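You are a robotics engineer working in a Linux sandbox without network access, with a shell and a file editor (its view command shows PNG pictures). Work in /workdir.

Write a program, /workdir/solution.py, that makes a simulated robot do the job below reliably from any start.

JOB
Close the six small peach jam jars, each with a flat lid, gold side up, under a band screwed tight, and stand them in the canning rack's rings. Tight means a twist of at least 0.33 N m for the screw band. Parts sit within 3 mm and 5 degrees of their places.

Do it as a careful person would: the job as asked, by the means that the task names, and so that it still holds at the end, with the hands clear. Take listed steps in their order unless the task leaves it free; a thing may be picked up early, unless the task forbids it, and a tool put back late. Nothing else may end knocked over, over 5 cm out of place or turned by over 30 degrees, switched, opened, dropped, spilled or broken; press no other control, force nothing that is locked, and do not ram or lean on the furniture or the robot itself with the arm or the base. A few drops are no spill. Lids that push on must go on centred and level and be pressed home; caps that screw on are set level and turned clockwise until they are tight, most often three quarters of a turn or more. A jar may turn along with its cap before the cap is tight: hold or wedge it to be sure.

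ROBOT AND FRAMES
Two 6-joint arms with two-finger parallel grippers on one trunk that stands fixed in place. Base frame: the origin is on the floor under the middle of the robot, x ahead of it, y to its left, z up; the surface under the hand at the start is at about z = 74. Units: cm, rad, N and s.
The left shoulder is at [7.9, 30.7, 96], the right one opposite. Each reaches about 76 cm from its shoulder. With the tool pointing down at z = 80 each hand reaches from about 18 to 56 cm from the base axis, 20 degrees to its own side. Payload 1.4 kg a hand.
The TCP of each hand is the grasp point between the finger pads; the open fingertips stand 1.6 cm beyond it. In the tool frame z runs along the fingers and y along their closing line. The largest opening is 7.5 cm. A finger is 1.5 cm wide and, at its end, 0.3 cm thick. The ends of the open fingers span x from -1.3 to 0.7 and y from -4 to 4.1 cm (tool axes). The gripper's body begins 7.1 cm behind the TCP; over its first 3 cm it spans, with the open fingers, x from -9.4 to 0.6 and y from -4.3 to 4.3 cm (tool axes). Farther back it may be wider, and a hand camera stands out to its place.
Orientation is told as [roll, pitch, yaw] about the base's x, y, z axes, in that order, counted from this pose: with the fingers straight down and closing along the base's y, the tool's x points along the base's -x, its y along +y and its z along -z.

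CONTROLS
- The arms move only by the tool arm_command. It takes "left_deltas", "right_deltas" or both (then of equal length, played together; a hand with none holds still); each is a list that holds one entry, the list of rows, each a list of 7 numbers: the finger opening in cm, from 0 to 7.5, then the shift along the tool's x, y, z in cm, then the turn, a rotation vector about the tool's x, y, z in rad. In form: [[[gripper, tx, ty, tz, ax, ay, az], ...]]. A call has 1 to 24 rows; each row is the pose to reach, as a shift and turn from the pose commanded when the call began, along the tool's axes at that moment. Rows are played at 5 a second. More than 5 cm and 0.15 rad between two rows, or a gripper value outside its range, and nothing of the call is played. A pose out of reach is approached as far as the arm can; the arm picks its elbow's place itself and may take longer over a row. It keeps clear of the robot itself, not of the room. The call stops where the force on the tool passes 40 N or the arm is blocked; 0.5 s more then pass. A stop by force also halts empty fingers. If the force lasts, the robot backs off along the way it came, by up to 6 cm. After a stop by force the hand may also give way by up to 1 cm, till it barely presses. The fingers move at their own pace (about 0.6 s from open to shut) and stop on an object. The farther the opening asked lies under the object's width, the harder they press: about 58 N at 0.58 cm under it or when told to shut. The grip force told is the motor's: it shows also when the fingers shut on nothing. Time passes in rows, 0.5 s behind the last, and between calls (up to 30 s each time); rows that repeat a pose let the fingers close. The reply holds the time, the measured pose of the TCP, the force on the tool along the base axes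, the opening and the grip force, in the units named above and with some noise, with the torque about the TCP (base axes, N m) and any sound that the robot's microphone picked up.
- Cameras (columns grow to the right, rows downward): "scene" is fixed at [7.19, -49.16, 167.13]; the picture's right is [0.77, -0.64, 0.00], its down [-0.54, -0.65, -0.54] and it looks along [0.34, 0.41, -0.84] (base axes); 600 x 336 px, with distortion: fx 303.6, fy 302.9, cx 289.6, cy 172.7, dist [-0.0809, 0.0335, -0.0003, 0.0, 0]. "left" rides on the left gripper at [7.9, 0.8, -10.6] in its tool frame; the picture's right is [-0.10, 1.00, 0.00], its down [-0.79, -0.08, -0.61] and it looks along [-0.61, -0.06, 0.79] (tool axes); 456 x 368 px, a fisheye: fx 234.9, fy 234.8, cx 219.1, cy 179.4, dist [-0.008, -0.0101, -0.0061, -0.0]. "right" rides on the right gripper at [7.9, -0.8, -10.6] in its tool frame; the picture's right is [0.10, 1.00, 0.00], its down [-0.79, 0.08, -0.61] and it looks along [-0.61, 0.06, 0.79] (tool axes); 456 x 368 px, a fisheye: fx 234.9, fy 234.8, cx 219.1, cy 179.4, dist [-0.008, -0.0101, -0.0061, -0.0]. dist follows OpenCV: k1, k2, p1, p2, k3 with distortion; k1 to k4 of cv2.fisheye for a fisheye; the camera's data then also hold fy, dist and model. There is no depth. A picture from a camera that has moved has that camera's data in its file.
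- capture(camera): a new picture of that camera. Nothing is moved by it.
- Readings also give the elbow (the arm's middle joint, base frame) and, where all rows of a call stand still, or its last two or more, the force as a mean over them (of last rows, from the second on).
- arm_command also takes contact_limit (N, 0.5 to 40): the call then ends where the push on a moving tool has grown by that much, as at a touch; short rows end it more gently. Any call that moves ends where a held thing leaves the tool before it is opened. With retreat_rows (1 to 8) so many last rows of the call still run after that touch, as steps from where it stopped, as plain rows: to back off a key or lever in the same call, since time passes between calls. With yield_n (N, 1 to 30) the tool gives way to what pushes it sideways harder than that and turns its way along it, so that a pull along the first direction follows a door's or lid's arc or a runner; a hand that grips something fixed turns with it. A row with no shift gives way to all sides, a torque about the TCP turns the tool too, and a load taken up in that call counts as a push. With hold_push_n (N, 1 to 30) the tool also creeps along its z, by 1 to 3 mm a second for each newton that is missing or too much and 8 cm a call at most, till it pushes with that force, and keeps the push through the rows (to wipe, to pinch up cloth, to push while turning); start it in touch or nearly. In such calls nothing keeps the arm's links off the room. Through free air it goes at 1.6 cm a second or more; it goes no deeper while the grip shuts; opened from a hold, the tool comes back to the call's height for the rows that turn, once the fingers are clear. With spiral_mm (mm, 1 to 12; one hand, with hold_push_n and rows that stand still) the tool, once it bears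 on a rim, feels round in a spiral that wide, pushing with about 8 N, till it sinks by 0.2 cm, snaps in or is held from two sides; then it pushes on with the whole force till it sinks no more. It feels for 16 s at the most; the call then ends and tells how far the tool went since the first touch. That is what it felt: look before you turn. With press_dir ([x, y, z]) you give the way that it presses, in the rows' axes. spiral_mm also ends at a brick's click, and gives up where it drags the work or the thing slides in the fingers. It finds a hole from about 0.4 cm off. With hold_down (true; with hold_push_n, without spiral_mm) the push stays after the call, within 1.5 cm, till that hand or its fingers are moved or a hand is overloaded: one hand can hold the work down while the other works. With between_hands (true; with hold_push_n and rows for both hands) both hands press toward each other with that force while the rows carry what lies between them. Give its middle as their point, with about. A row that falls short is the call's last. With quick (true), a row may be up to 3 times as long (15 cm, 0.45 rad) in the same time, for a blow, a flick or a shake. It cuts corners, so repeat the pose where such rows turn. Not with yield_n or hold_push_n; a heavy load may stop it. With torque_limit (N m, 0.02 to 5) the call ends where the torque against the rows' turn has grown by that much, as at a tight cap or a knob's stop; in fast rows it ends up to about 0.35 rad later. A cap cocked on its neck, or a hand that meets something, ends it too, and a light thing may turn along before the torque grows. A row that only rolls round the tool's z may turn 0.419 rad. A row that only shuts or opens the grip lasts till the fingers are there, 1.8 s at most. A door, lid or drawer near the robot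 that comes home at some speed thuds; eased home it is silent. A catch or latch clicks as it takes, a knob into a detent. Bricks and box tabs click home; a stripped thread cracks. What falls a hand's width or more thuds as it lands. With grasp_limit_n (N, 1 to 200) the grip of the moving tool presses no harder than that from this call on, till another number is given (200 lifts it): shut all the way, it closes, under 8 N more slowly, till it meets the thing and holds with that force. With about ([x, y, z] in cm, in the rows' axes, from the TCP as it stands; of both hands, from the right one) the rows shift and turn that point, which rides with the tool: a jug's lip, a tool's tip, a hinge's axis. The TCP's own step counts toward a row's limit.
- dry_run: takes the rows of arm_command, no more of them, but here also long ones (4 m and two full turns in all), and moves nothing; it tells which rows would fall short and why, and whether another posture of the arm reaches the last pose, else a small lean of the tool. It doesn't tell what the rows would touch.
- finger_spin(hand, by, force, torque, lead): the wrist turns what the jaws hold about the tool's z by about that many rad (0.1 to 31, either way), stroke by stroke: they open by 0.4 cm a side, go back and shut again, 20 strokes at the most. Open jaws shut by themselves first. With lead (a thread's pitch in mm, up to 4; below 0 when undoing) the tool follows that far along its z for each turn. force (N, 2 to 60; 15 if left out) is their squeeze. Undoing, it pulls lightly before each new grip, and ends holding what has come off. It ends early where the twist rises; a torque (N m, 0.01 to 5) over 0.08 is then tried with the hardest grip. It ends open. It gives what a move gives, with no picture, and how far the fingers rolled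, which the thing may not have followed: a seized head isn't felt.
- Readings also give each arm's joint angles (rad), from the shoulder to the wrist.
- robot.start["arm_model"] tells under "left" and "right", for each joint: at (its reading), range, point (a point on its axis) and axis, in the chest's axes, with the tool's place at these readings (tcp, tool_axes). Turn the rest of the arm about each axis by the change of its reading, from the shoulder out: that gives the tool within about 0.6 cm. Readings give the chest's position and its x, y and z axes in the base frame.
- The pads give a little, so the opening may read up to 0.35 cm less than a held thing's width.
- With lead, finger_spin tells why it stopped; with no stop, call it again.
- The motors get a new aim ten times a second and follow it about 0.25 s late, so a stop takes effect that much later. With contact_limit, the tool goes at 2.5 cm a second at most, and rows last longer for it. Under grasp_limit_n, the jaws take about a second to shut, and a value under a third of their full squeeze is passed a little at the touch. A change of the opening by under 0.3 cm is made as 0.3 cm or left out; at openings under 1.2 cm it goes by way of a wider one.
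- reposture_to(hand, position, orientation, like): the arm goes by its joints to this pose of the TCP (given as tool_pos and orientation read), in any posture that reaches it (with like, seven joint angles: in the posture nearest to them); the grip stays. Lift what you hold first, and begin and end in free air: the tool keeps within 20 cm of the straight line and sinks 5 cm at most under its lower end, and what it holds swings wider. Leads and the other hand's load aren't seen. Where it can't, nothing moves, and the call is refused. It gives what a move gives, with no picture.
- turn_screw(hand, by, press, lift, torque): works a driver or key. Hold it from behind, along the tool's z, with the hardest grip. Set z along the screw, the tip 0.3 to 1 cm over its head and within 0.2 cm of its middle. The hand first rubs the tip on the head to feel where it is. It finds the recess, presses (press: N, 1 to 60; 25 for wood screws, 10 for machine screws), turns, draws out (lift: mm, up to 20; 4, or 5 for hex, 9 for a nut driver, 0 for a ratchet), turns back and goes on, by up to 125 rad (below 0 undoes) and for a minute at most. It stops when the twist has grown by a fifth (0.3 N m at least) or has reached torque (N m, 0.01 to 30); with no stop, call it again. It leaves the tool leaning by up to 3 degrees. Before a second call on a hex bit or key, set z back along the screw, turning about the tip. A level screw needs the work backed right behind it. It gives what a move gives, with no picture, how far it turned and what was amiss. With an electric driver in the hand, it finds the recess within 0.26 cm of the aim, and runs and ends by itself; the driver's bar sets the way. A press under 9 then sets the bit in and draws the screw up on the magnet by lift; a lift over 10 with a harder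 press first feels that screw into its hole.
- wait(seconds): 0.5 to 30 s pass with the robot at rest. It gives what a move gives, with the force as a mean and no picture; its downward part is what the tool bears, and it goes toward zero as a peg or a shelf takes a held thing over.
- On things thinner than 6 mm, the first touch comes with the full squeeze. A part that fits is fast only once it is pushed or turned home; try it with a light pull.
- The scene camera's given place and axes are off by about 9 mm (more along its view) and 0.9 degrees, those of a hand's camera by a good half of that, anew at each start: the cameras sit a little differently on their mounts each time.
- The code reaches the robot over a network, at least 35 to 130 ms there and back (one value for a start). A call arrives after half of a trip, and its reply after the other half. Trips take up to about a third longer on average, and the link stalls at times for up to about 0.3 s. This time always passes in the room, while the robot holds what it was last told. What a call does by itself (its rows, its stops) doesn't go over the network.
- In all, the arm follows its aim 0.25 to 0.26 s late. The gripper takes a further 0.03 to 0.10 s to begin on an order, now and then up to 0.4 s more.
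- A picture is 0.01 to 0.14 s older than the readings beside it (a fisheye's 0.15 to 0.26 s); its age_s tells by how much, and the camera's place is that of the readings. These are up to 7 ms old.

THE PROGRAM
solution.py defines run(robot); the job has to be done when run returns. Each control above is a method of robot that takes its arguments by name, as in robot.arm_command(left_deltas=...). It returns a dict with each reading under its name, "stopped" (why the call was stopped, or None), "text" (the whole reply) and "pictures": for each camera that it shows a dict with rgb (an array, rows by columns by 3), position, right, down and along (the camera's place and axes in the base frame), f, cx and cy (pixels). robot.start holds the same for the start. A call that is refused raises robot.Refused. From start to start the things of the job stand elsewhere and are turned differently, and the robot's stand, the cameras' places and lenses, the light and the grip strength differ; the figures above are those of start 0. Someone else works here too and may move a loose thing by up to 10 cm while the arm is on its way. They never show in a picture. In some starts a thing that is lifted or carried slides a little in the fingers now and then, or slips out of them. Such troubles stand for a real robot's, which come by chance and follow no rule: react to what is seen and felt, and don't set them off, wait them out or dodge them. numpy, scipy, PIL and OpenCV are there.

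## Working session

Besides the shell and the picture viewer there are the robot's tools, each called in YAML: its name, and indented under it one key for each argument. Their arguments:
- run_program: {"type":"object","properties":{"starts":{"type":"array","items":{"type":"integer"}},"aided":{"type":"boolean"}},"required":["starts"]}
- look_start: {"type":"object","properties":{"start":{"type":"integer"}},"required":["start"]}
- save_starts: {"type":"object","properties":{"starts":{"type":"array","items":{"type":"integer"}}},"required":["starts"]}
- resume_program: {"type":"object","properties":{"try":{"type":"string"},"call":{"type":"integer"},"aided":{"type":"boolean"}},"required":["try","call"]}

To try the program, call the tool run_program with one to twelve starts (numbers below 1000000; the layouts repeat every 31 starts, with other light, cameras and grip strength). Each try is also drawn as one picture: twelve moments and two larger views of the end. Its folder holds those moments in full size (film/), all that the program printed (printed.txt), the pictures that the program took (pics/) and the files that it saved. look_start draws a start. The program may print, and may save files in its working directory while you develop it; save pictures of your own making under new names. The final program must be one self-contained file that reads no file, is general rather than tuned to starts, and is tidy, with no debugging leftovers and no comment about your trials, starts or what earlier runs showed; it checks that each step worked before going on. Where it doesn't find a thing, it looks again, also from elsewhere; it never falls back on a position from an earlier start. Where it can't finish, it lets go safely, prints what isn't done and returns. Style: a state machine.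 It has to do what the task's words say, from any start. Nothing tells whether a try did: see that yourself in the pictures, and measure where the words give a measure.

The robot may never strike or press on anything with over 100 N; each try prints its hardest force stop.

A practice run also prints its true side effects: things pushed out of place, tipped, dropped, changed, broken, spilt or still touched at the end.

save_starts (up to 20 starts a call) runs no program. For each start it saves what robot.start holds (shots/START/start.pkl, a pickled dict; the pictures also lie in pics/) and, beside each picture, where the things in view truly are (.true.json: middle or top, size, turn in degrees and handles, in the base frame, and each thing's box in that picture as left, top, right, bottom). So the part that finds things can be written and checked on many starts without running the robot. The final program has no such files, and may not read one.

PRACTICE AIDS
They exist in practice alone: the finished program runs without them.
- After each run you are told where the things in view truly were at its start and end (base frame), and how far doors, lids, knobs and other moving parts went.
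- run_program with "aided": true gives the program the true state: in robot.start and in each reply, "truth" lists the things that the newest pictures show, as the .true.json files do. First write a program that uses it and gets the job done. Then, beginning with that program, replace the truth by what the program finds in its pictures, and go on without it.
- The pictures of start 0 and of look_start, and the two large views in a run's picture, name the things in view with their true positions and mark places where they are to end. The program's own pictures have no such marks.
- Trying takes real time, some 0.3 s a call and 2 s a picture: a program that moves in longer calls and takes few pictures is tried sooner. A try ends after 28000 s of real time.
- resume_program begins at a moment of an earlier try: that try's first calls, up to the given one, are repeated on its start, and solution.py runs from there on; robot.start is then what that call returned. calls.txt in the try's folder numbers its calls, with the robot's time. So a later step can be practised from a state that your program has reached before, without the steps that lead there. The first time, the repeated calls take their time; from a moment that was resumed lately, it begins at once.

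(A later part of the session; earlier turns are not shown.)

```bash
cd /workdir && cat src/c_arm.py src/d_things.py
```

```text
# ---------------------------------------------------------------- one arm

OPEN = 7.5
BASE_PITCH = -0.015      # the arms' feet usually stand tilted back by this much
FINGERTIPS = np.array([[0.63, -3.86, 1.12], [0.63, 3.86, 1.12]])    # their corners seen by the camera


class Setback(Exception):
    """A step did not work; the state machine looks again and decides anew."""


def strides(poses, speed, turn):
    """How many rows it takes from each pose to the next, at up to speed cm and turn rad a row."""
    steps = np.diff(poses, axis=0)
    return np.maximum(np.linalg.norm(steps[:, :3, 3], axis=1) / speed,
                      np.linalg.norm(steps[:, :3, :3], axis=(1, 2)) / np.sqrt(2) / turn) + 1e-6


def paced(way, speed):
    """Rows along a way (the pose for each share of it) that start and end gently, at up to speed cm a row."""
    cruise = int(np.ceil(6 * strides(way(np.linspace(0, 1, 7)), speed, 0.125).max()))
    paces = np.array([0.3, 0.7] + [1.0] * (cruise - 2) + [0.7, 0.3] if cruise > 1 else [0.6, 0.4])
    return way(np.cumsum(paces) / paces.sum())


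def line(A, B, speed):
    return paced(lambda share: between(A, B, share), speed)


class Arm:
    """An arm with its camera. Poses are true ones, as far as the calibration knows them."""

    def __init__(self, link, name):
        self.link, self.name = link, name
        start = link.reply
        self.chain = Chain(start["arm_model"][name], frame(np.array(start["chest axes"]).T, start["chest position"]))
        self.mount = self.read_mount = inverse(self.read_pose) @ Picture(start["pictures"][name]).read_pose
        self.hidden = None              # the pixels that the hand itself covers
        self.opening = OPEN
        self.load = 0.0                 # N, the weight that the hand bears
        self.aim = None                 # the commanded pose, while the hand presses
        self.hold = None
        self.rack_views, self.greys = [], []

    def reading(self, what):
        return self.link.reply[f"{self.name}_{what}"]

    @property
    def read_pose(self):
        R = Rotation.from_euler("xyz", self.reading("orientation")).as_matrix()
        return frame(R @ TOOL_DOWN, self.reading("tool_pos"))

    @property
    def joints(self):
        return self.chain.read_joints(self.read_pose)

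    @property
    def pose(self):
        return self.chain.true_pose(self.joints, self.load)

    @property
    def width(self):
        return self.reading("finger_gap")

    @property
    def force(self):
        """What the hand feels beside its load."""
        return self.reading("contact_force") + self.load * Z

    @property
    def touches(self):
        return self.force[2] > 5.5 or np.linalg.norm(self.force) > 12.0

    @property
    def held_pose(self):
        return self.pose @ self.hold.in_tool

    @property
    def unburdened(self):
        """Whether a lifted jar still stands on something, as its missing weight tells."""
        return self.load > 0 and self.force[2] > 2.4 and self.held_pose[2, 3] < TABLE + 5.5

    def can_halt(self, poses, hold):
        """Whether the arm can stand still with this load: the robot takes too long a lag for a blockage."""
        return self.chain.give(poses, hold.thing.kind.weight) < 4.0

    def look(self):
        time.sleep(0.5)                 # pictures are older than the readings, so the arm must have come to rest
        picture = Picture(self.link.call("capture", camera=self.name)["pictures"][self.name], hidden=self.hidden)
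        picture.joints = self.chain.read_joints(picture.read_pose @ inverse(self.read_mount))
        picture.tool = self.chain.true_pose(picture.joints, self.load)
        picture.pose = picture.tool @ self.mount
        return picture

    def sweep(self, A, B, speed):
        """Rows from A to B on which all joints move evenly."""
        chain = self.chain
        a, b = chain.read_joints(inverse(chain.base) @ np.array([A, B]))
        return paced(lambda share: chain.base @ chain.read_pose(a + np.outer(share, b - a)), speed)

    def play(self, poses, push=None, twist=0.0, load=None, **limit):
        """Follow the poses row by row; tells whether the given limit ended the move.

        The soft joints are aimed beyond the poses, so that they bear the load (N) and the fingertips press
        straight down with push (N, one number or one for each pose) and twist clockwise (N m)."""
        chain, poses = self.chain, np.array(poses)
        if not chain.reaches(poses, margin=-0.1, bend=0.02).all():
            raise Setback(f"a pose is out of the {self.name} arm's reach")
        origin = chain.aim(self.joints, -self.load) if self.aim is None else self.aim
        loads = np.interp(np.arange(len(poses)), [-1, min(3, len(poses) - 1)],
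                          [self.load, self.load if load is None else load])
        aims = chain.aim(chain.true_joints(poses, loads), (0.0 if push is None else push) - loads, twist)
        aims = np.array([origin, *aims])
        counts = np.ceil(strides(aims, 4.5, 0.14))
        aims = np.vstack([between(A, B, np.arange(1, n + 1) / n) for A, B, n in zip(aims, aims[1:], counts)])
        self.aim, self.load = None, loads[-1]
        for first in range(0, len(aims), 24):
            part = aims[first:first + 24]
            steps = inverse(origin) @ part
            if self.rows(np.c_[steps[:, :3, 3], rotvec(steps[:, :3, :3])], **limit):
                return True
            if push is not None and "out of reach" in self.link.reply["text"]:
                raise Setback(f"the {self.name} arm cannot press there")
            origin = part[-1]
        if np.linalg.norm((self.pose - poses[-1])[:3, 3]) > (4.0 if "out of reach" in self.link.reply["text"] else 7.0):
            raise Setback(f"the {self.name} arm has fallen short")
        self.aim = None if push is None else origin
        return False

    def rows(self, rows, **options):
        rows = [[float(v) for v in (self.opening, *row)] for row in rows]
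        reply = self.link.call("arm_command", **{f"{self.name}_deltas": [rows]}, **options)
        stopped = reply["stopped"]
        if stopped and not ("torque_limit" in options and "torque" in stopped):
            raise Setback(stopped)
        return bool(stopped)

    def move(self, goal, speed=1.0, **options):
        """Go straight to the goal and come to rest there."""
        self.play([*line(self.pose, goal, speed), goal, goal], **options)

    def rise(self, height):
        """Go up, and in toward the shoulder as far as a stretched arm needs to."""
        heading = about("z", self.chain.heading_to(self.pose[:3, 3]))[:, 0]
        goals = shifted(self.pose, height * Z - np.outer([0.0, 0.7, 1.4, 2.1], heading))
        goal = next(iter(goals[self.chain.bend(goals) > 0.45]), goals[-1])
        for _ in range(3):
            self.move(goal)
            if self.pose[2, 3] > goal[2, 3] - 1.0:
                break

    def is_at(self, goal, within):
        """Whether the hand, or the foot of what it holds, is this near the goal: forward, sideways and up."""
        point = np.zeros(3) if self.hold is None else self.hold.in_tool[:3, 3]
        error = np.array([np.cross(goal[:3, 1], Z), goal[:3, 1], Z]) @ apply(goal - self.pose, point)
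        return np.all(np.abs(error) < within) and np.linalg.norm(rotvec(goal[:3, :3] @ self.pose[:3, :3].T)) < 0.015

    def settle(self, goal, within, tries=4):
        """Creep to the goal until the hand is there, or touches something."""
        for _ in range(tries):
            if self.is_at(goal, within) or self.touches:
                break
            self.move(goal)

    def descend(self, goal, step):
        """Go straight down in short steps, each mending the last one's drift; tells whether the way was free."""
        height = self.pose[2, 3] - goal[2, 3]
        for rest in np.linspace(height, 0, max(int(np.ceil(height / step)), 1) + 1)[1:]:
            self.move(raised(goal, rest), 0.6)
            if self.touches:
                return False
        return True

    def relax(self):
        """Stop pressing."""
        if self.aim is not None:
            self.play([self.pose] * 2, push=0.0)
            self.aim = None
        for _ in range(5):
            if self.force[2] > 5.5:
                self.rise(0.5)

    def grip(self, opening, force=200):
        self.opening = opening
        self.rows(np.zeros((2, 6)), grasp_limit_n=force)

    # ---- calibration on the rack's grid of holes

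    def note_rack(self, picture):
        """Keep what a picture tells of the camera's pose over the rack's grid."""
        self.greys.append(picture.bright)
        found = find_holes(picture)
        if found is None:
            return None
        pixels, cells, turn = found
        holes = np.c_[cells * HOLE_PITCH, np.zeros(len(cells))]
        R = rot([0, 0, turn])
        guess = inverse(frame(R, np.mean(picture.on_plane(pixels, PLATE) - holes @ R.T, axis=0))) @ picture.pose

        def moved(x):
            return guess @ frame(rot(x[3:]), x[:3])

        fit = least_squares(lambda x: (picture.image_of(apply(inverse(moved(x)), holes)) - pixels).ravel(),
                            np.zeros(6), loss="soft_l1", f_scale=0.3)
        if np.median(np.abs(fit.fun)) > 0.25:
            return None
        camera = moved(fit.x)
        self.rack_views.append((picture.joints, camera, holes))
        return apply(picture.pose @ inverse(camera), holes)

    def calibrate(self, picture):
        """Fit the joints' offsets, the base and the camera's mount; returns the rack's pose, or None."""
        grey = np.percentile(self.greys, 70, axis=0)
        tips = find_fingertips(grey, picture.image_of(apply(inverse(self.read_mount), FINGERTIPS)))
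        chain, views = self.chain, self.rack_views
        joints, cameras = (np.array([view[k] for view in views]) for k in (0, 1))
        prior = np.r_[np.radians([0.3, 0.4, 2.5, 2.0, 2.5]), [0.5] * 3, [0.007] * 3, 0.6, 0.004, 0.008, 9, 9, 1]
        first = chain.true_pose(views[0][0]) @ self.mount @ inverse(views[0][1])
        first = frame(rot([0, 0, rotvec(first[:3, :3])[2]]), [*first[:2, 3], PLATE])

        def adopt(x):
            chain.offsets = np.r_[0.0, x[:5]]
            self.mount = frame(rot(x[8:11]) @ self.read_mount[:3, :3], self.read_mount[:3, 3] + x[5:8])
            R = rot([x[12], x[13] + BASE_PITCH, 0])
            chain.base = frame(R, chain.shoulder - R @ chain.shoulder + x[11] * Z)
            return frame(rot([0, 0, x[16]]) @ first[:3, :3], first[:3, 3] + [x[14], x[15], 0])

        def align(grid):
            """For each view, the whole steps and quarter turns that lay its holes on the common grid."""
            seen = inverse(grid) @ chain.true_pose(joints) @ self.mount @ inverse(cameras)
            R = about("z", np.round(rotvec(seen[:, :3, :3])[:, 2] / (np.pi / 2)) * np.pi / 2)
            steps = [apply(T - frame(turn, np.zeros(3)), view[2]).mean(axis=0) for T, turn, view in zip(seen, R, views)]
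            phases = 2 * np.pi * np.array(steps) / HOLE_PITCH
            whole = np.round((phases - np.angle(np.exp(1j * phases).mean(axis=0))) / (2 * np.pi))
            return frame(R, whole * [HOLE_PITCH, HOLE_PITCH, 0])

        def errors(x, shifts, trust):
            grid = adopt(x)
            E = inverse(chain.true_pose(joints)) @ grid @ shifts @ cameras @ inverse(self.mount)
            misses = np.c_[trust * E[:, :3, 3] / 0.06, rotvec(E[:, :3, :3]) / 0.002].ravel()
            fingers = (picture.image_of(apply(inverse(self.mount), FINGERTIPS)) - tips).ravel() / 0.25
            return np.concatenate([misses, fingers, x / prior])

        x = np.zeros(len(prior))
        for trust in (0.0, 0.3, 1.0):
            shifts = align(adopt(x))
            fit = least_squares(errors, x, args=(shifts, trust), loss="soft_l1", f_scale=2, x_scale=prior, max_nfev=80)
            x = fit.x
        self.misfit = float(np.sqrt(np.mean(fit.fun[:-len(prior)] ** 2)))
        self.hidden = gripper_mask(grey, tips)
        grid = adopt(x)
        rack = rack_in_grid(np.vstack([apply(shift, view[2]) for view, shift in zip(views, shifts)]))
        return None if rack is None or self.misfit > 2.5 else grid @ rack


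def gripper_mask(grey, tips):
    """The pixels that the open hand hides, from a blend of its pictures in which only the hand stays dark."""
    u, v = np.round(tips.mean(axis=0)).astype(int)
    level = (np.median(grey[v + 130:v + 170, u - 40:u + 40]) + np.median(grey[v - 60:v + 40, u - 30:u + 30])) / 2
    dark = grey < level
    dark[:int(tips[:, 1].min()) - 4] = False
    dark[v + 135:] = True
    _, labels = cv2.connectedComponents(dark.astype(np.uint8))
    return cv2.dilate((labels == labels[-1, u]).astype(np.uint8), np.ones((5, 5), np.uint8)) > 0


def rack_in_grid(holes):
    """The rack's pose in a grid of which these holes were seen, or None if they leave it open."""
    cells = np.round(holes[:, :2] / HOLE_PITCH).astype(int)
    options = []
    for size, turn in ((HOLE_COUNT, 0.0), (HOLE_COUNT[::-1], np.pi / 2)):
        middle = np.median(cells, axis=0).astype(int) - size // 2
        for step in np.ndindex(13, 13):
            low = middle + np.array(step) - 6
            inside = np.all((cells >= low) & (cells < low + size), axis=1).sum()
            options.append((inside, *(low + (size - 1) / 2) * HOLE_PITCH, turn))
    (count, x, y, turn), (second, *_) = sorted(options, reverse=True)[:2]
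    return frame(rot([0, 0, turn]), [x, y, 0]) if count >= second + 3 and count > 0.9 * len(cells) else None


class Link:
    """The robot, with its newest readings."""

    def __init__(self, robot):
        self.robot, self.reply = robot, dict(robot.start)

    def call(self, control, **arguments):
        try:
            reply = getattr(self.robot, control)(**arguments)
        except self.robot.Refused as refusal:
            raise Setback(f"{control} was refused: {refusal}") from None
        self.reply.update(reply)
        return reply


# ---------------------------------------------------------------- finding the things

BOARD, POST = TABLE + 0.8, TABLE + 1.8      # the tops of the lids' board and of its posts
LEDGE, LEDGE_LEVELS = 16.5, (80.0, 86.5)    # the plate that bears the arms may reach over the table
OVERTURNED = frame(about("x", np.pi), BAND_HEIGHT * Z)      # a band upside down in its place
CELL = 0.4
AREA = np.stack(np.meshgrid(np.arange(10, 90, CELL), np.arange(-68, 86, CELL), [0.0], indexing="ij"), -1)[:, :, 0]


def jam_paint(picture):
    return ramp(picture.colour, 0.25, 0.45) * ramp(picture.redness, 0.36, 0.44)


def gold_paint(picture):
    return ramp(picture.colour, 0.24, 0.38) * ramp(picture.redness, 0.44, 0.38)


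def brass_paint(picture):
    return ramp(picture.colour, 0.07, 0.2) * ramp(picture.redness, 0.5, 0.42)


@dataclass(eq=False)
class Kind:
    """How a sort of thing looks and how it is held."""
    name: str
    shape: Shape
    paint: object       # marks the pixels that have its colour
    painted: tuple      # the radii between which its top has that colour
    feet: tuple         # the levels on which it may stand
    radius: float
    height: float
    tip: float          # the fingertips' height over its foot when it is gripped
    hover: float        # the hand waits this far above that for a last look
    squeeze: float
    weight: float


OPEN_JAR = Kind("open jar", JAR, jam_paint, (0, 2.6), (TABLE,), 3.35, JAR_HEIGHT, 5.9, 5.2, 200, 4.2)
LIDDED_JAR = Kind("jar with a lid", LID_ON_JAR, gold_paint, (0, 3.1), (TABLE,), 3.35, 10.0, 5.9, 5.4, 200, 4.2)
BANDED_JAR = Kind("jar with a loose band", LOOSE_ON_JAR, gold_paint, (0, 3.3), (), 3.62, 10.9, 8.9, 2.6, 200, 4.3)
CLOSED_JAR = Kind("closed jar", BAND_ON_JAR, gold_paint, (0, 3.3), (TABLE, RACK_FLOOR), 3.62, 10.2, 7.4, 3.4, 200, 4.3)
FLAT_LID = Kind("lid", LID, gold_paint, (0, 3.1), (POST, TABLE), 3.35, 0.4, -0.1, 1.6, 12, 0.0)
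SCREW_BAND = Kind("band", BAND, brass_paint, (2.9, 3.6), (TABLE,), 3.62, BAND_HEIGHT, 0.35, 1.8, 40, 0.0)
JARS = (OPEN_JAR, LIDDED_JAR, BANDED_JAR, CLOSED_JAR)
KINDS = (*JARS, FLAT_LID, SCREW_BAND)


@dataclass(eq=False)
class Thing:
    kind: Kind
    place: np.ndarray           # the middle of its foot, or of what it covers when it has fallen over
    off: np.ndarray = None      # how far it was seen to stand from the middle of its ring
    fallen: np.ndarray = None   # a jar's pose, if it lies on its side
    slope: np.ndarray = None    # how a lid or band is turned, if it lies askew or on top of another
    doubtful: bool = False      # it has yet to be seen from close by how it lies
    nudges: int = 0             # how often it has been moved in its ring
    troubles: int = 0

    @property
    def radius(self):
        return self.kind.radius if self.fallen is None else 5.6

    @property
    def pose(self):
        return upright(self.place) if self.slope is None else frame(self.slope, self.place)

    @property
    def top(self):
        if self.fallen is not None:
            return self.place + (6.8 + 9.0 * abs(self.fallen[2, 2])) * Z
        return self.place + (self.kind.height + self.radius * np.hypot(*self.pose[:2, 2])) * Z

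    @property
    def stray(self):
        """Whether it is a lid that has no post under it to leave room for the fingertips."""
        return self.kind is FLAT_LID and (self.slope is not None or self.place[2] < POST - 0.5)

    @property
    def centred(self):
        """Whether it is near enough to its ring's middle to be left alone."""
        return self.off is not None and np.hypot(*self.off[:2]) < min(0.14 + 0.02 * self.nudges, 0.24)


def suggestions(picture, kind, foot, paint):
    """The places where the picture's colours suggest a thing of this kind."""
    level = foot + kind.shape.outline[-1][0, 2]
    points = AREA + [0, 0, level]
    pixels = picture.project(points)
    near = np.linalg.norm(points - picture.pose[:3, 3], axis=-1) < 2.5 * (picture.pose[2, 3] - level)
    marks = (picture.sample(paint(picture), pixels) - 0.5) * (picture.sees(pixels) & near)
    radius = np.hypot(*np.mgrid[-13:14, -13:14]) * CELL
    low, high = kind.painted
    own = (radius >= low) & (radius <= high)
    others = [zone / zone.sum() for zone in (abs(radius - high - 1.15) < 0.45, radius < low - 1.3) if zone.any()]
    score = cv2.filter2D(marks.astype(np.float32), -1, (own / own.sum() - np.mean(others, axis=0)).astype(np.float32))
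    return AREA[(score > 0.35) & (score >= cv2.dilate(score, np.ones((9, 9), np.uint8)))] + [0, 0, foot]


def paint_share(picture, kind, place):
    """How much of the thing's top has its colour, or glares; None if it is not in view."""
    pixels = picture.project(place + circle(kind.painted[1] - 0.4, kind.shape.outline[-1][0, 2], 24))
    seen = picture.sees(pixels)
    paint = np.maximum(kind.paint(picture), ramp(picture.bright, 1.08, 1.18))
    return picture.sample(paint, pixels)[seen].mean() if seen.mean() > 0.6 else None


def find_jam(picture, place):
    """A jar's place, mended sideways by the jam that shows through its glass; None if it is not about there."""
    side = np.cross([0, 0, 1], picture.pose[:3, 3] - place)
    side /= np.linalg.norm(side)
    steps, shifts = np.arange(-6.0, 6.01, 0.05), np.arange(-1.5, 1.51, 0.05)
    jam = ramp(picture.colour, 0.12, 0.32) * ramp(picture.redness, 0.34, 0.42) * ramp(picture.redness, 0.8, 0.65)
    across = place + steps[:, None, None] * side + np.outer(np.arange(3.0, 6.1, 0.5), [0, 0, 1])
    profile = picture.sample(jam, picture.project(across)).mean(axis=1)
    beyond = np.abs(steps - shifts[:, None]) - 3.1
    flanks = -beyond * np.exp(-(beyond / 0.8) ** 2)
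    match = flanks @ profile / np.maximum(flanks, 0).sum(axis=1)
    return place + side * shifts[np.argmax(match)] if match.max() > 0.4 else None


def sightings_of(picture, kind, foot, paint, least, **freedom):
    """Where a picture may show this kind of thing: each sighting is the kind, a level, a place and a merit."""
    for place in suggestions(picture, kind, foot, paint):
        fit = fit_shape(picture, kind.shape, upright(place), **freedom)
        if fit.support > least and fit.seen > 0.6:
            nearness = 30 / np.linalg.norm(fit.place - picture.pose[:3, 3])
            yield kind, foot, fit.place, (fit.support - least + 0.02) * fit.seen * nearness ** 2


def sight_things(picture):
    return [sighting for kind in KINDS for foot in kind.feet
            for sighting in sightings_of(picture, kind, foot, kind.paint, 0.55, reach=5.0, height=0.02)]


def find_things(pictures, sightings, least=0.1):
    """The things on which the pictures agree, the surest first."""
    claims = []
    for kind, foot, place, _ in sightings:
        places, merits = zip(*[(p, m) for k, f, p, m in sightings if k is kind and f == foot and gap(p, place) < 1.2])
        claims.append((sum(merits), Thing(kind, np.r_[np.average(places, axis=0, weights=merits)[:2], foot])))
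    things = []
    for merit, thing in sorted(claims, key=lambda claim: -claim[0]):
        if merit < least or any(gap(thing.place, other.place) < 5.5 for other in things):
            continue
        shares = [paint_share(p, thing.kind, thing.place) for p in pictures if gap(p.pose[:3, 3], thing.place) < 42]
        if thing.kind not in JARS or np.mean([share for share in shares if share is not None] or [1.0]) > 0.25:
            things.append(thing)
    return things


def find_strays(pictures, kind, others):
    """Lids or bands that a survey has missed, since they lie askew or on top of others."""
    def is_new(place):
        return place[2] < POST + 2.0 and all(gap(place, o.place) > (6.0 if o.kind in JARS else 2.4) for o in others)

    sightings = [sighting for picture, paint in product(pictures, {kind.paint, gold_paint})
                 for sighting in sightings_of(picture, kind, POST, paint, 0.45, reach=7.0, height=0.5, tilt=0.15)]
    strays = find_things(pictures, [sighting for sighting in sightings if is_new(sighting[2])], least=0.2)
    return [Thing(kind, stray.place, doubtful=True) for stray in strays]


def find_pose(pictures, kind, place):
    """How well close pictures agree on a lid or band near this place, at any level and slope, and its pose."""
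    def agreement(fits):
        poses = np.array([fit.pose for fit in fits])
        merit = np.mean([fit.support for fit in fits]) - np.sum(np.std(poses[:, :3, 2:], axis=0) * [1.0, 0.2])
        return merit, frame(Rotation.from_matrix(poses[:, :3, :3]).mean().as_matrix(), poses[:, :3, 3].mean(axis=0))

    turns = [np.zeros(3), *circle(0.3, 0.0, 6)]
    starts = [frame(rot(turn), [*place[:2], level]) for turn, level in product(turns, (BOARD, POST))]
    starts += [start @ OVERTURNED for start in starts if kind is SCREW_BAND]
    guesses = [fit_shape(picture, kind.shape, start, 18.0, 0.5, 0.15) for picture, start in product(pictures, starts)]
    trials = [agreement([fit_shape(picture, kind.shape, guess.pose, 6.0, 0.3, 0.1) for picture in pictures])
              for guess in sorted(guesses, key=lambda guess: -guess.support)[:10]]
    return max(trials, key=lambda trial: trial[0], default=(0.0, None))


def lying(place, heading, slope):
    """The pose of a jar on its side, with its middle over this place; its top may rest on something."""
    R = about("z", heading) @ about("y", np.pi / 2 - slope)
    return frame(R, [*(place - 4.9 * R[:, 2])[:2], TABLE + 3.1 * np.cos(slope)])


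def fit_fallen(picture, jar, pose):
    """How well the jar, on its side at about this pose, fits the picture, and its exact pose.

    Its band tells which end is the top; so does the place that it fell from."""
    shape = CLOSED_ON_SIDE if jar.kind in JARS[2:] else OPEN_ON_SIDE
    fit = fit_shape(picture, shape, pose, reach=12.0, tilt=np.array([0.2, 0.08]))
    top, foot = (picture.sample(gold_paint(picture), picture.project(apply(fit.pose, circle(3.5, z, 24)[8:17])))
                 for z in (9.4, 1.0))
    away = (apply(fit.pose, 4.9 * Z) - (jar.place if jar.fallen is None else jar.fallen[:3, 3])) @ fit.pose[:3, 2]
    ends = 0.3 * np.mean(top - foot) if shape is CLOSED_ON_SIDE else 0.4 * min(np.sign(away), 0.0)
    return fit.support * min(1.0, 2 * fit.seen) + ends, fit.pose


def lay_down(jar, pose):
    jar.fallen, jar.place, jar.off = pose, np.r_[apply(pose, 4.9 * Z)[:2], TABLE], None
    jar.kind = OPEN_JAR if jar.kind is LIDDED_JAR else jar.kind


def stands_near(pictures, kind, place):
    fits = (fit_shape(picture, kind.shape, upright(place), reach=14.0, height=0.4) for picture in pictures)
    return any(fit.support > 0.7 and fit.seen > 0.6 for fit in fits)


def find_fallen(pictures, jar, others):
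    """The pose at which a missing jar lies on its side, or None: the pictures agree on jam where no jar stands."""
    points, votes, views = AREA + (TABLE + 3.4) * Z, 0.0, 0.3
    for picture in pictures:
        pixels = picture.project(points)
        seen = picture.sees(pixels) & (gap(points, picture.pose[:3, 3]) < 1.5 * (picture.pose[2, 3] - TABLE))
        votes, views = votes + seen * picture.sample(jam_paint(picture), pixels), views + seen
    blobs = gaussian_filter(votes / views, 2.0 / CELL) - gaussian_filter(votes / views, 5.0 / CELL)
    peaks = AREA[(blobs > 0.15) & (blobs >= cv2.dilate(blobs, np.ones((9, 9), np.uint8)))] + TABLE * Z
    for place in peaks[np.argsort(gap(peaks, jar.place))]:
        if any(gap(place, other.place) < 6.0 for other in others):
            continue
        shown = [picture for picture in pictures if picture.sees(picture.project(place + circle(5.0, 3.4, 8))).all()]
        shown = sorted(shown, key=lambda picture: gap(picture.pose[:3, 3], place))[:3]
        guesses = [fit_fallen(picture, jar, lying(place, heading, slope))
                   for picture, heading, slope in product(shown, np.arange(0, 6.2, 0.3), (0.05, 0.5))]
        trials = [[fit_fallen(picture, jar, pose) for picture in shown]
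                  for _, pose in sorted(guesses, key=lambda fit: -fit[0])[:8]]
        fits = max(trials, key=lambda fits: sum(merit for merit, _ in fits), default=[(0.0, None)])
        merit, pose = max(fits, key=lambda fit: fit[0])
        if merit > 0.6 and not stands_near(shown, jar.kind, place):
            return pose
    return None


def rack_holes(picture):
    found = find_holes(picture)
    return np.empty((0, 3)) if found is None else picture.on_plane(found[0], PLATE)


def hole_errors(rack, places):
    """How far each place lies from the nearest hole of a rack at this pose."""
    cells = apply(inverse(rack), places)[:, :2] / HOLE_PITCH + (HOLE_COUNT - 1) / 2
    return (cells - np.clip(np.round(cells), 0, HOLE_COUNT - 1)) * HOLE_PITCH @ rack[:3, :2].T


def is_astray(rack, holes):
    return len(holes) > 0 and np.mean(np.linalg.norm(hole_errors(rack, holes), axis=1) > 0.7) > 0.15


def rack_shift(picture, rack, near):
    """How far the holes round a place appear from where they belong, or None if too few of them show."""
    places = dark_spots(picture)[1]
    errors = hole_errors(rack, places[np.linalg.norm(places - near, axis=1) < 13.0])
    errors = errors[np.linalg.norm(errors, axis=1) < 0.7]
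    if len(errors) < 5:
        return None
    agreeing = errors[np.linalg.norm(errors - np.median(errors, axis=0), axis=1) < 0.2]
    return agreeing.mean(axis=0) if len(agreeing) >= max(5, 0.6 * len(errors)) else None


def find_rack(views):
    """The rack's pose from the holes seen in several views, or None."""
    holes = max(views, key=len)
    distances, nearest = cKDTree(holes).query(holes, 3)
    steps = (holes[nearest[:, 1:]] - holes[:, None])[distances[:, 1:] < 1.2 * HOLE_PITCH]
    R = rot([0, 0, np.angle(np.exp(4j * np.arctan2(steps[:, 1], steps[:, 0])).mean()) / 4])
    phase = np.angle(np.exp(2j * np.pi * (holes @ R)[:, :2] / HOLE_PITCH).mean(axis=0))
    grid = frame(R, R @ [*phase * HOLE_PITCH / (2 * np.pi), PLATE])
    rack = rack_in_grid(apply(inverse(grid), np.vstack(views)))
    return None if rack is None else grid @ rack


def find_ledge(picture):
    """How far forward the plate under the arms reaches, from a picture taken above its edge, where it is darkest."""
    xs, ys = np.arange(12.0, 21.0, 0.1), picture.pose[1, 3] + np.arange(-16.0, 16.0)
    reaches = []
    for z in LEDGE_LEVELS:
        pixels = picture.project(np.stack(np.meshgrid(xs, ys, [z]), -1)[:, :, 0])
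        bright = np.average(picture.sample(picture.bright, pixels), axis=0, weights=picture.sees(pixels) + 1e-6)
        reaches.append(xs[bright < 1.08 * bright.min()].max())
    return float(np.clip(min(reaches) + 0.4, LEDGE - 2, LEDGE + 2.2))
```

```bash
cd /workdir && ls runs | tail -8 && cat tmp/rows.py && cat tmp/tr.sh && tmp/tr.sh 056_start63 560 700 | head -70
```

```text
055_start79
055_start81
056_start63
056_start67
056_start71
056_start74
056_start77
056_start81
exec(open('dev/offline.py').read())
run,hand,n0,n1=sys.argv[1:5]; J=job_at(run,int(n0)); a=getattr(J,hand); print(J.state,J.n)
if isinstance(J.move,Move): print('lean',J.move.hold.lean,'swing',J.move.pick,'in_tool',J.move.hold.in_tool[:3,3])
for n in range(int(n0),int(n1)+1):
    J.goto(n); e=[e for e in J.d['log'] if e[0]==n]
    if not e or hand+'_deltas' not in e[0][2]: continue
    rows=np.array(e[0][2][hand+'_deltas'][0]); T=a.chain.true_pose(a.joints,float(sys.argv[5]) if len(sys.argv)>5 else 0); h=about('z',a.chain.heading_to(T[:3,3]))
    print(n,T[:3,3],'lean %.3f'%np.arccos(-T[2,2]),'F',np.array(a.reading('contact_force'))@h,'M',(np.array(a.reading('wrist_torque'))@h),'w',a.width,len(rows),(T[:3,:3]@rows[-1,1:4])@h,(e[0][3].get('stopped') or '')[:40],'bend %.2f'%a.joints[2])
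#!/bin/bash
# tr.sh run from to [grep-v pattern]
awk -v a=${2:-0} -v b=${3:-99999} '{n=$1+0; if($1 ~ /^[0-9]+$/) k=n} k>=a && k<=b' /workdir/runs/$1/trace.txt | grep -Ev "${4:-^$}" | sed -E 's/  +/ /g; s/\[ /[/g; s/ \]/]/g; s/true-est /T/; s/([ \[-])0\./\1./g; s/\/1\.00//; s/ t0$//; s/(\.[0-9]{2})[0-9]+/\1/g' | cut -c1-150
561 CHECK_IN_RING 
 563 locate BAND_ON_JAR d[-.08 -.24 -.08] s0.68 T[.06 .2 .03]
 563 measure_ BAND_ON_JAR d[-.07 .03 -.] s0.67 T[.13 .16 -.05]
 563 rack_shift [-.03 -.2 .]
 563 OFF [.31 .01 -.] T[.4 -.03 -.05]
563 CENTRE_IN_RING 
 565 locate BAND_ON_JAR d[.06 -.04 -.07] s0.76 T[-. .24 .02]
 568 last_loo BAND_ON_JAR d[-.03 .23 .04] s0.80 T[.03 .01 -.02]
 574 grasp [60.44 14.46 74.52] F[.4 .7 -.1] M[.07 -.07 .02] w7.14
 601 release [60.05 14.46 74.48] ring[.04 .16 -.07] F[-2.8 1.4 .5] M[.05 -.04 -.01] w7.14
603 CHECK_IN_RING 
 605 locate BAND_ON_JAR d[-.16 -.29 -.1] s0.70 T[-.07 .19 .05]
 605 measure_ BAND_ON_JAR d[-.09 .01 -.] s0.67 T[.02 .18 -.05]
 605 rack_shift [-. -.2 .]
 605 OFF [-.22 .08 -.] T[-.2 .06 -.05]
605 CENTRE_IN_RING 
 607 locate BAND_ON_JAR d[.01 -.03 -.07] s0.69 T[-.08 .23 .02]
 610 last_loo BAND_ON_JAR d[.01 .26 .07] s0.77 T[-.09 -.04 -.05]
 615 grasp [59.92 14.45 74.55] F[.4 -.3 .3] M[.06 . -.01] w7.14
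 640 release [60.09 14.4 74.52] ring[.07 .09 -.03] F[-.7 -.3 -1.] M[-.14 .08 .01] w7.14
642 CHECK_IN_RING 
 644 locate BAND_ON_JAR d[-.06 -.13 -.08] s0.65 T[-.02 .21 .03]
 644 measure_ BAND_ON_JAR d[-.08 .03 -.] s0.58 T[.07 .18 -.05]
 644 rack_shift [-.02 -.23 .]
 644 OFF [-.04 .22 -.] T[. .17 -.05]
644 CENTRE_IN_RING 
 646 locate BAND_ON_JAR d[.07 .11 -.07] s0.83 T[-.09 .09 .02]
 649 last_loo BAND_ON_JAR d[.14 .02 -.03] s0.76 T[-.23 .08 .05]
 654 grasp [60.25 14.4 74.45] F[-.1 -.2 .6] M[.01 -.01 .04] w7.14
 661 TOUCH lower [-.99 .02 -.82] F[-.2 1. 2.3] M[-.02 -.11 -.02] w7.1
centre_in_ring: something is in the way of the closed jar, or it has slid in the fingers
664 RECOVER 
 [666] stopped: stopped in row 8 (left hand): the held thing left the tool; the commanded pose is now the measured one
recover: stopped in row 8 (left hand): the held thing left the tool; the commanded pose is now the measured one
666 RECOVER 
 667 release [52.98 11.53 81.01] F[-3. .5 -.5] M[.03 -.05 .01] w0.0
670 SURVEY 
 {'open jar': 4, 'closed jar': 2, 'lid': 4, 'band': 4} doubtful 0 ledge 16.4
```

```bash
cd /workdir && cat dev/e_job.py && cat src/f_survey.py
```

```text
import pickle,os,io,re,sys,json,traceback
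np.set_printoptions(linewidth=200,suppress=True,precision=2)
CFG=json.load(open('/workdir/dev/cfg.json'))
KEY=re.search(r'start(\d+)',os.getcwd()).group(1)
LOG=[];PICS=[];CHK={}
_print=print; TRACE=open('trace.txt','w')
def print(*a,**k):
    s=' '.join(map(str,a)); _print(s,file=TRACE,flush=True)
    if re.match(r'[a-z_]+:|Not done|All six|calls|Traceback|misfit',s): _print(D.n,s[:150],flush=True)
class Enough(Exception): pass
class D: n=0; M=None; job=None
_call=Link.call
def _c(s,control,**kw):
    if D.n>=CFG.get('max_calls',2500): raise Enough
    D.n+=1; r=_call(s,control,**kw)
    if control!='capture': LOG.append((D.n,control,{k:v for k,v in kw.items()},{k:v for k,v in r.items() if k not in('pictures','truth')}))
    if r.get('stopped'): print(f'  [{D.n}] stopped:',r['stopped'])
    if r.get('sound'): print(f'  [{D.n}] sound:',r['sound'])
    return r
Link.call=_c
_look=Arm.look
def _l(a):
    p=_look(a); f=sys._getframe(1); PICS.append((D.n,a.name,f.f_code.co_name,p.pose,p.tool,a.width,a.link.reply.get('truth'))); return p
Arm.look=_l
def TR(place,key=''):
    L=[t for t in D.job.left.link.reply.get('truth') or [] if key in t['name'] and 'rack' not in t['name']]
    if not L or D.M is None: return ''
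    t=min(L,key=lambda t:gap(apply(D.M,t['centre']),place)); c=apply(D.M,[*t['centre'][:2],t['foot_top_z'][0]])
    return f"true-est {c-place} t{t['tilt']}" if gap(c,place)<12 else ''
_fit=fit_shape
def fit_shape(picture,shape,start,reach=6.0,height=0.1,tilt=1e-4):
    f=_fit(picture,shape,start,reach,height,tilt); who=sys._getframe(1).f_code.co_name
    if who not in('sightings_of','<genexpr>','find_pose','<listcomp>') and sys._getframe(2).f_code.co_name not in('<listcomp>','find_fallen'):
        name=[k for k,v in globals().items() if v is shape][0]
        print(f'   {D.n} {who[:8]} {name} d{f.place-start[:3,3]} s{f.support:.2f}/{f.seen:.2f}'+(f' tilt {np.arccos(min(f.pose[2,2],1)):.3f}' if np.max(tilt)>1e-3 else ''),TR(f.place,{'LID':'lid','BAND':'band'}.get(name,'jam jar')))
    return f
_fp=find_pose
def find_pose(pictures,kind,place):
    m,T=_fp(pictures,kind,place); L=[t for t in D.job.left.link.reply.get('truth') or [] if kind.name in t['name']]
    t=min(L,key=lambda t:gap(apply(D.M,t['centre']),place),default=None)
    if m>0.3: print(f'   {D.n} POSE {kind.name} from {place} n{len(pictures)} m{m:.2f}',f"{apply(T,kind.height/2*Z)} tilt {np.degrees(np.arccos(T[2,2])):.0f}",'' if t is None or gap(apply(D.M,t['centre']),place)>3 else f"true {apply(D.M,t['centre'])} {t['tilt']}")
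    return m,T
_jam=find_jam
def find_jam(p,place):
    r=_jam(p,place); print(f'   {D.n} jam',None if r is None else f"{r-place} {TR(r,'jam jar')}"); return r
_rs=rack_shift
def rack_shift(p,rack,near):
    r=_rs(p,rack,near); print(f'   {D.n} rack_shift',r); return r
_mr=measure_in_ring
def measure_in_ring(scene,arm,jar):
    r=_mr(scene,arm,jar); print(f'   {D.n} OFF',r,TR(scene.ring_at(jar.place),'jam jar')); return r
def FF(a): r=a.link.reply; return f"F{np.array(r[a.name+'_contact_force'])} M{np.array(r[a.name+'_wrist_torque'])} w{a.width}"
def traced(name,note):
    g=globals(); fn=g[name]
    def w(*a,**k):
        r=fn(*a,**k); arm=[x for x in a if isinstance(x,Arm)][0]; print(f'   {D.n} {name}',note(arm,r),FF(arm)); return r
    g[name]=w
_let=let_go
def let_go(arm,height):
    if arm.hold is not None:
        if CFG.get('extra'): arm.look()
        p=arm.held_pose[:3,3]; ring=D.job.scene.ring_at(p); print(f'   {D.n} release {p}','' if ring is None else f'ring{p-ring}',FF(arm))
    _let(arm,height)
_lift=lift
def lift(scene,arm):
    _lift(scene,arm)
    if CFG.get('extra') and arm.hold.thing.kind in JARS: arm.look()
_desc=Arm.descend
def descend(arm,goal,step):
    r=_desc(arm,goal,step)
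    if not r: print(f'   {D.n} TOUCH',sys._getframe(1).f_code.co_name,(inverse(goal)@arm.pose)[:3,3],FF(arm))
    return r
Arm.descend=descend
for n in ('grasp','lift','lay_lid','press_down','turn_band','twist_band','hover_over'): traced(n,lambda a,r:f"{'' if r is None else r} {a.held_pose[:3,3] if a.hold else ''}")
traced('grip_jar_body',lambda a,r:'')
class P(pickle.Pickler):
    def persistent_id(s,o): return ('k',KINDS.index(o)) if isinstance(o,Kind) else ('a',("left","right").index(o.name)) if isinstance(o,Arm) else ('c',o.__name__) if isinstance(o,type) and o.__name__ in('Scene','Thing','Hold','Move') else None
    def reducer_override(s,o): return (object.__new__,(type(o),),o.__dict__) if isinstance(o,(Scene,Thing,Hold,Move)) else NotImplemented
class U(pickle.Unpickler):
    def persistent_load(s,p): return KINDS[p[1]] if p[0]=='k' else D.job.arms[p[1]] if p[0]=='a' else globals()[p[1]]
def run(robot):
    path=f'/workdir/cache/{KEY}.pkl'; c=pickle.load(open(path,'rb')) if os.path.exists(path) and (CFG.get('cache') or CFG.get('resume')) else None
    now=dict(robot.start); now.pop('pictures',None)
    class R:
        Refused=robot.Refused; start=c['start'] if c else robot.start
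        def __getattr__(s,k): return getattr(robot,k)
    J=D.job=Job(R()); J.left.link.reply.update(now); start=R.start
    def frames(rack):
        if 'truth' in start:
            t=[t for t in start['truth'] if 'rack' in t['name']][0]; yaw=np.radians(t['yaw']); a=rotvec(rack[:3,:3])[2]; yw=a+((yaw-a+np.pi/2)%np.pi-np.pi/2)
            D.M=rack@inverse(frame(rot([0,0,yw]),[*t['centre'][:2],PLATE]))
    cal=globals()['calibrate_arms']
    def calibrated(scene,arms):
        if c:
            for a in arms: a.chain.offsets,a.chain.base,a.mount,a.hidden=c[a.name]
            rack=c['rack']
        else:
            rack=cal(scene,arms); print('misfit',[(len(a.rack_views),round(a.misfit,2)) for a in arms])
            if not os.path.exists(path): pickle.dump(dict(start=dict(start),rack=rack,**{a.name:(a.chain.offsets,a.chain.base,a.mount,a.hidden) for a in arms}),open(path,'wb'))
        frames(rack); return rack
    globals()['calibrate_arms']=calibrated
    def wrap(name):
        fn=getattr(J,name)
        def w():
            if name!='decide':
                b=io.BytesIO(); P(b).dump((J.scene,J.jar,J.move,J.involved,J.surveyed,J.setbacks,[(a.hold,a.opening,a.load,a.aim,a.chain.offsets,a.chain.base,a.mount) for a in J.arms])); CHK[D.n]=(name,b.getvalue())
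                m=J.move; print(f'{D.n} {name.upper()}',f'{m.arm.name} {m.hold.thing.kind.name} {m.hold.thing.place} lean {np.arccos(-m.hold.in_tool[2,2]):.2f} {m.pick} > {m.place} {m.drop}' if isinstance(m,Move) and name in('shift','put_lid','put_band','stand_in_rack') else '',flush=True)
            if name=='raise_jar': print('  ',J.move[0].name,J.move[1])
            if name=='recover' and J.setbacks>CFG.get('max_setbacks',99): raise Enough
            if name in CFG.get('stop',{}):
                CFG['stop'][name]-=1
                if CFG['stop'][name]<0: return None
            t=time.process_time()
            try: r=fn()
            except ValueError: print(traceback.format_exc()[-900:]); raise
            if name=='survey': print('  ',{k.name:len(J.scene.of(k)) for k in KINDS if J.scene.of(k)},*[('fallen',t.place,t.fallen[:3,2]) for t in J.scene.things if t.fallen is not None],'doubtful',sum(t.doubtful for t in J.scene.things),'ledge %.1f'%J.scene.ledge)
            if name=='decide' and time.process_time()-t>8: print('   decide took %.0f'%(time.process_time()-t))
            return r
        w.__name__=name; setattr(J,name,w)
    for n in 'calibrate survey decide examine shift put_lid put_band start_thread regrip_band screw_tight stand_in_rack centre_in_ring check_in_ring raise_jar recover finish give_up'.split(): wrap(n)
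    if CFG.get('resume'):
        tr,D.n=CFG['resume']; name,b=pickle.load(open(f'/workdir/runs/{tr}/log.pkl','rb'))['chk'][D.n]
        J.scene,J.jar,J.move,J.involved,J.surveyed,J.setbacks,A=U(io.BytesIO(b)).load(); J.scene.__dict__.setdefault('lost',[]); J.planner=Planner(J.scene,*J.arms); J.calibrated=True; frames(c['rack'])
        if 'board' not in J.scene.__dict__:
            posts,J.scene.posts,J.scene.board=J.scene.posts,[],None
            for p in posts: J.scene.mark(np.r_[p[:2],POST])
        for a,x in zip(J.arms,A): a.hold,a.opening,a.load,a.aim,a.chain.offsets,a.chain.base,a.mount=x; a.hidden=c[a.name][3]
        J.calibrate=getattr(J,CFG.get('state') or name)
    if CFG.get('script'):
        G=globals(); G['J']=J; exec(open('/workdir/dev/'+CFG['script']).read(),G); dec=J.decide
        def once(): J.decide=dec; return G['script'](J)
        J.decide=once
        if CFG.get('resume') and CFG.get('state')=='decide': J.calibrate=once
    try: J.run()
    except Enough: pass
    except Exception: _print(traceback.format_exc()[-900:])
    print('calls',D.n,'setbacks',J.setbacks,'cpu %.0f'%time.process_time())
    pickle.dump(dict(log=LOG,pics=PICS,chk=CHK,hidden={a.name:a.hidden for a in J.arms},M=D.M),open('log.pkl','wb'))
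# ---------------------------------------------------------------- moving about and looking round

CLEAR = TABLE + 17.0                        # the hand is above everything from this height on
RACK_GUESSES = ((45, 8), (38, 8), (52, 8), (45, 22), (45, -6))
RACK_VIEWS = ((0.15, -0.7, 36), (0.3, -1.4, 32), (0.7, -0.6, 37), (0.8, 0.1, 35),      # lean, spin, distance
              (0.6, 0.9, 33), (0.3, 1.4, 34), (0.0, 0.6, 31), (0.1, 0.0, 29))
OVERVIEWS = {"left": ((-18, 30, 0.0), (-18, 40, 1.2), (6, -6, 0.0), (-2, 10, 1.2), (-2, 30, 1.2), (14, 30, 1.2),
                      (6, 40, 1.2), (-2, 30, -1.2), (-2, 50, -1.2), (-18, 50, -1.2)),   # x and y from the rack, spin
             "right": ((-10, -40, -1.2), (-18, -40, 0.0), (-10, -30, 0.0), (-18, -10, 0.0), (0, -12, 1.2),
                       (-2, -30, 1.2), (6, -42, 0.0), (-10, -40, 1.2))}


def view_of(arm, target, distance, lean=0.0, spin=0.0):
    """A pose in free air, near the one wished for, from which the camera sees the target."""
    heading = arm.chain.heading_to(target)
    for beyond, more in product((0.0, 2.0, 4.0), sorted(np.arange(-0.48, 0.9, 0.08), key=abs)):
        R = tool_axes(heading, lean + more, spin)
        T = frame(R, target + beyond * about("z", heading)[:, 0] - R @ (SIGHT * distance + arm.mount[:3, 3]))
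        T = raised(T, max(0.0, CLEAR - min(T[2, 3], apply(T, arm.mount[:3, 3])[2])))
        if arm.chain.reaches(T, margin=0.12) and arm.chain.bend(T) < 2.5 and arm.chain.distance_to(T[:3, 3]) > 21:
            return T
    return None


def try_to_go(scene, arm, goal):
    for find in [] if goal is None else [scene.route] if arm.hold is None else [scene.low_route, scene.route]:
        rows = find(arm, arm.pose, goal, arm.hold)
        if rows is not None:
            follow(arm, rows)
            return True
    return False


def follow(arm, rows):
    """Follow a way. Before a jar is raised over anything, make sure that it has not slid down on to the table."""
    load, halts = 0.0 if arm.hold is None else arm.hold.thing.kind.weight, []
    if load:
        low = (rows @ arm.hold.in_tool)[:, 2, 3] < TABLE + 3.0
        halts = [n + 1 for n in np.flatnonzero(low[:-1] & ~low[1:] & arm.can_halt(rows[:-1], arm.hold)) if n > 3]
    for part in np.split(rows, halts):
        arm.play([*part, part[-1]], load=load)
        if arm.unburdened:
            raise Setback("the jar has slid down in the fingers")


def go(scene, arm, goal):
    if not try_to_go(scene, arm, goal):
        raise Setback(f"the {arm.name} arm finds no free way")


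def home_of(arm):
    """Out of the other arm's way, high over its own side."""
    heading, place = (0.6, [28.0, 45.0]) if arm.name == "left" else (-0.9, [23.0, -52.0])
    return frame(tool_axes(heading, 0.2), [*place, CLEAR + 6])


def is_home(arm):
    return np.linalg.norm(arm.pose[:3, 3] - home_of(arm)[:3, 3]) < 2.0


def go_home(scene, arm):
    if not is_home(arm):
        go(scene, arm, home_of(arm))


def survey_rack(scene, arm):
    """Calibrate the arm on the rack's holes; returns the rack's pose as this arm knows it."""
    arm.rack_views = []
    for x, y in RACK_GUESSES:
        if try_to_go(scene, arm, view_of(arm, np.array([x, y, PLATE]), 38, 0.3)):
            holes = arm.note_rack(arm.look())
            if holes is not None:
                break
    else:
        raise Setback("the rack is not to be seen")
    for sweep in range(4):
        for lean, spin, distance in RACK_VIEWS:
            middle = (holes.min(axis=0) + holes.max(axis=0)) / 2
            if try_to_go(scene, arm, view_of(arm, middle, distance + 2 * sweep, lean, spin * (1 - 0.2 * sweep))):
                picture = arm.look()
                more = arm.note_rack(picture)
                holes = holes if more is None else np.vstack([holes, more])
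        rack = arm.calibrate(picture) if len(arm.rack_views) >= 8 else None
        if rack is not None:
            return rack
    raise Setback(f"the {arm.name} arm could not be calibrated")


def calibrate_arms(scene, arms):
    """Calibrate both arms and give them one frame; returns the rack's pose in it."""
    racks = []
    for arm in arms:
        racks.append(survey_rack(scene, arm))
        go_home(scene, arm)
    if racks[0][:3, 0] @ racks[1][:3, 0] < 0:
        racks[1] = turned(racks[1], about("z", np.pi))
    rack = between(*racks, 0.5)
    for arm, own in zip(arms, racks):
        arm.chain.base = rack @ inverse(own) @ arm.chain.base
    return rack


def measure_ledge(scene, arms):
    reaches = []
    for arm, y in zip(arms, (18.0, -8.0)):
        if any(try_to_go(scene, arm, view_of(arm, np.array([x, y, TABLE]), 36)) for x in (26.0, 28.0, 30.0)):
            reaches.append(find_ledge(arm.look()))
            go_home(scene, arm)
    return max(reaches, default=LEDGE + 2.2)


def overview(scene, arm, sweep):
    """Pictures of the arm's side of the table and of where missing jars were, from other sides in each sweep."""
    targets = [(np.array([max(scene.rack[0, 3] + x, 27.0), scene.rack[1, 3] + y, TABLE]), spin)
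               for x, y, spin in OVERVIEWS[arm.name]]
    targets += [(jar.place + 4.0 * Z, 0.0) for jar in scene.lost if arm.chain.distance_to(jar.place) < 62]
    pictures = []
    for target, spin in targets:
        view = view_of(arm, target, 36, 0.0, (spin, -spin or 0.9, -0.9 * (spin == 0))[sweep])
        if view is not None and scene.allows(arm, view[None, None], margin=1.0)[0] and try_to_go(scene, arm, view):
            pictures.append(arm.look())
    go_home(scene, arm)
    return pictures
```

```bash
cd /workdir && python tmp/rows.py 056_start63 left 644 667 2>&1 | cut -c1-190; tmp/tr.sh 056_start63 440 565 | grep -E "OFF|release|grasp|[A-Z_]{8,} " | grep -v BAND_ON | head -30
```

```text
centre_in_ring 644
lean 0.6 swing 0.0 in_tool [4.58 0.   7.88]
645 [56.56 14.63 93.78] lean 0.590 F [ 1.42 -0.2   0.8 ] M [-0.01  0.02 -0.01] w 7.49 5 [ 2.37  0.17 -4.48]  bend 0.94
647 [61.78 13.68 87.62] lean 0.608 F [-1.24  0.68 -1.1 ] M [-0.01  0.02  0.02] w 7.49 6 [ 5.42  1.39 -6.57]  bend 0.72
648 [62.02 13.9  87.14] lean 0.608 F [ 0.03 -0.1   0.1 ] M [0.01 0.01 0.06] w 7.49 4 [ 0.02  0.24 -0.64]  bend 0.71
650 [61.87 13.96 86.47] lean 0.594 F [-0.43  0.4   0.1 ] M [-0.01 -0.    0.01] w 7.49 4 [-0.02 -0.01 -0.4 ]  bend 0.71
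651 [62.03 13.87 85.83] lean 0.598 F [0.38 0.11 0.1 ] M [0.02 0.01 0.02] w 7.49 6 [ 0.16  0.   -0.73]  bend 0.72
652 [59.42 14.64 82.84] lean 0.588 F [ 1.03  0.4  -0.7 ] M [-0.04  0.03 -0.03] w 7.49 8 [-2.56 -0.06 -2.3 ]  bend 1.01
653 [59.59 14.59 83.47] lean 0.600 F [0.8  0.85 0.8 ] M [0.01 0.01 0.04] w 7.49 4 [ 0.18 -0.02  0.7 ]  bend 1.01
654 [59.57 14.53 83.44] lean 0.600 F [-0.04 -0.22  0.6 ] M [ 0.01 -0.01  0.04] w 7.14 2 [0. 0. 0.]  bend 1.01
655 [60.22 14.14 85.07] lean 0.632 F [ 1.35 -0.33 -3.3 ] M [-0.01 -0.   -0.04] w 7.1 7 [ 1.95 -0.25  3.61]  bend 0.98
656 [60.25 14.18 85.02] lean 0.632 F [-0.08  0.29 -2.8 ] M [-0.01 -0.07 -0.01] w 7.1 6 [-0.65 -0.01 -0.96]  bend 0.98
657 [60.2  14.15 84.98] lean 0.632 F [ 0.66  0.61 -0.2 ] M [ 0.01 -0.04 -0.05] w 7.1 6 [-0.66 -0.06 -0.91]  bend 0.99
658 [60.14 14.18 84.9 ] lean 0.634 F [-0.24  0.45 -0.3 ] M [-0.08 -0.16 -0.02] w 7.1 4 [-0.62 -0.02 -0.87]  bend 1.00
659 [60.13 14.16 84.87] lean 0.628 F [-1.9  0.8  0.3] M [-0.03 -0.11 -0.01] w 7.1 4 [-0.56 -0.03 -0.8 ]  bend 0.99
660 [60.1  14.18 84.84] lean 0.626 F [ 1.07 -0.1   2.4 ] M [-0.12  0.05  0.01] w 7.1 4 [-0.54 -0.01 -0.75]  bend 0.99
661 [60.05 14.2  84.81] lean 0.618 F [-0.47  0.9   2.3 ] M [ 0.01 -0.11 -0.02] w 7.1 4 [-0.48 -0.03 -0.36]  bend 0.97
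662 [59.62 14.3  85.04] lean 0.585 F [ 0.79  0.86 -1.  ] M [ 0.01 -0.08 -0.01] w 7.1 6 [ 0.13 -0.06  1.5 ]  bend 0.94
663 [59.63 14.42 85.17] lean 0.588 F [ 0.25 -0.86 -5.  ] M [-0.02 -0.18  0.  ] w 7.1 6 [0.57 0.   1.36]  bend 0.94
664 [59.52 14.25 85.19] lean 0.586 F [ 0.28 -0.23 -4.4 ] M [-0.01 -0.15 -0.03] w 7.1 6 [ 0.59 -0.11  1.21]  bend 0.95
665 [59.33 14.36 86.42] lean 0.567 F [ 1.44  0.42 -5.  ] M [ 0.03 -0.13 -0.01] w 7.1 7 [ 0.13 -0.09  2.01]  bend 0.89
666 [52.15 11.84 90.09] lean 0.636 F [-2.97 -0.63 -0.5 ] M [ 0.05 -0.04  0.01] w 0.0 21 [-20.88  -7.68  -0.64] stopped in row 8 (left hand): the held t bend 1.34
 465 release [34.71 -21.06 73.84] F[2.2 .6 .5] M[-.09 .05 .02] w7.18
467 STAND_IN_RACK left closed jar [34.71 -21.06 74.06] lean .75 .0 > [60.01 14.3 74.55] .0
 478 grasp [34.71 -21.03 74.04] F[.1 -1.2 .2] M[.07 -.05 .01] w7.18
 512 release [59.99 14.33 74.32] ring[-.02 .03 -.23] F[.8 -.7 .9] M[.14 .07 .05] w7.18
515 CHECK_IN_RING 
 517 OFF [-.2 .03 -.] T[-.1 .07 -.05]
517 CENTRE_IN_RING 
 527 grasp [59.91 14.35 74.52] F[.3 -.4 -.5] M[.02 .05 .02] w7.18
 559 release [60.44 14.32 74.48] ring[.43 .02 -.07] F[1.7 . .6] M[.09 .06 .02] w7.14
561 CHECK_IN_RING 
 563 OFF [.31 .01 -.] T[.4 -.03 -.05]
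563 CENTRE_IN_RING 
```

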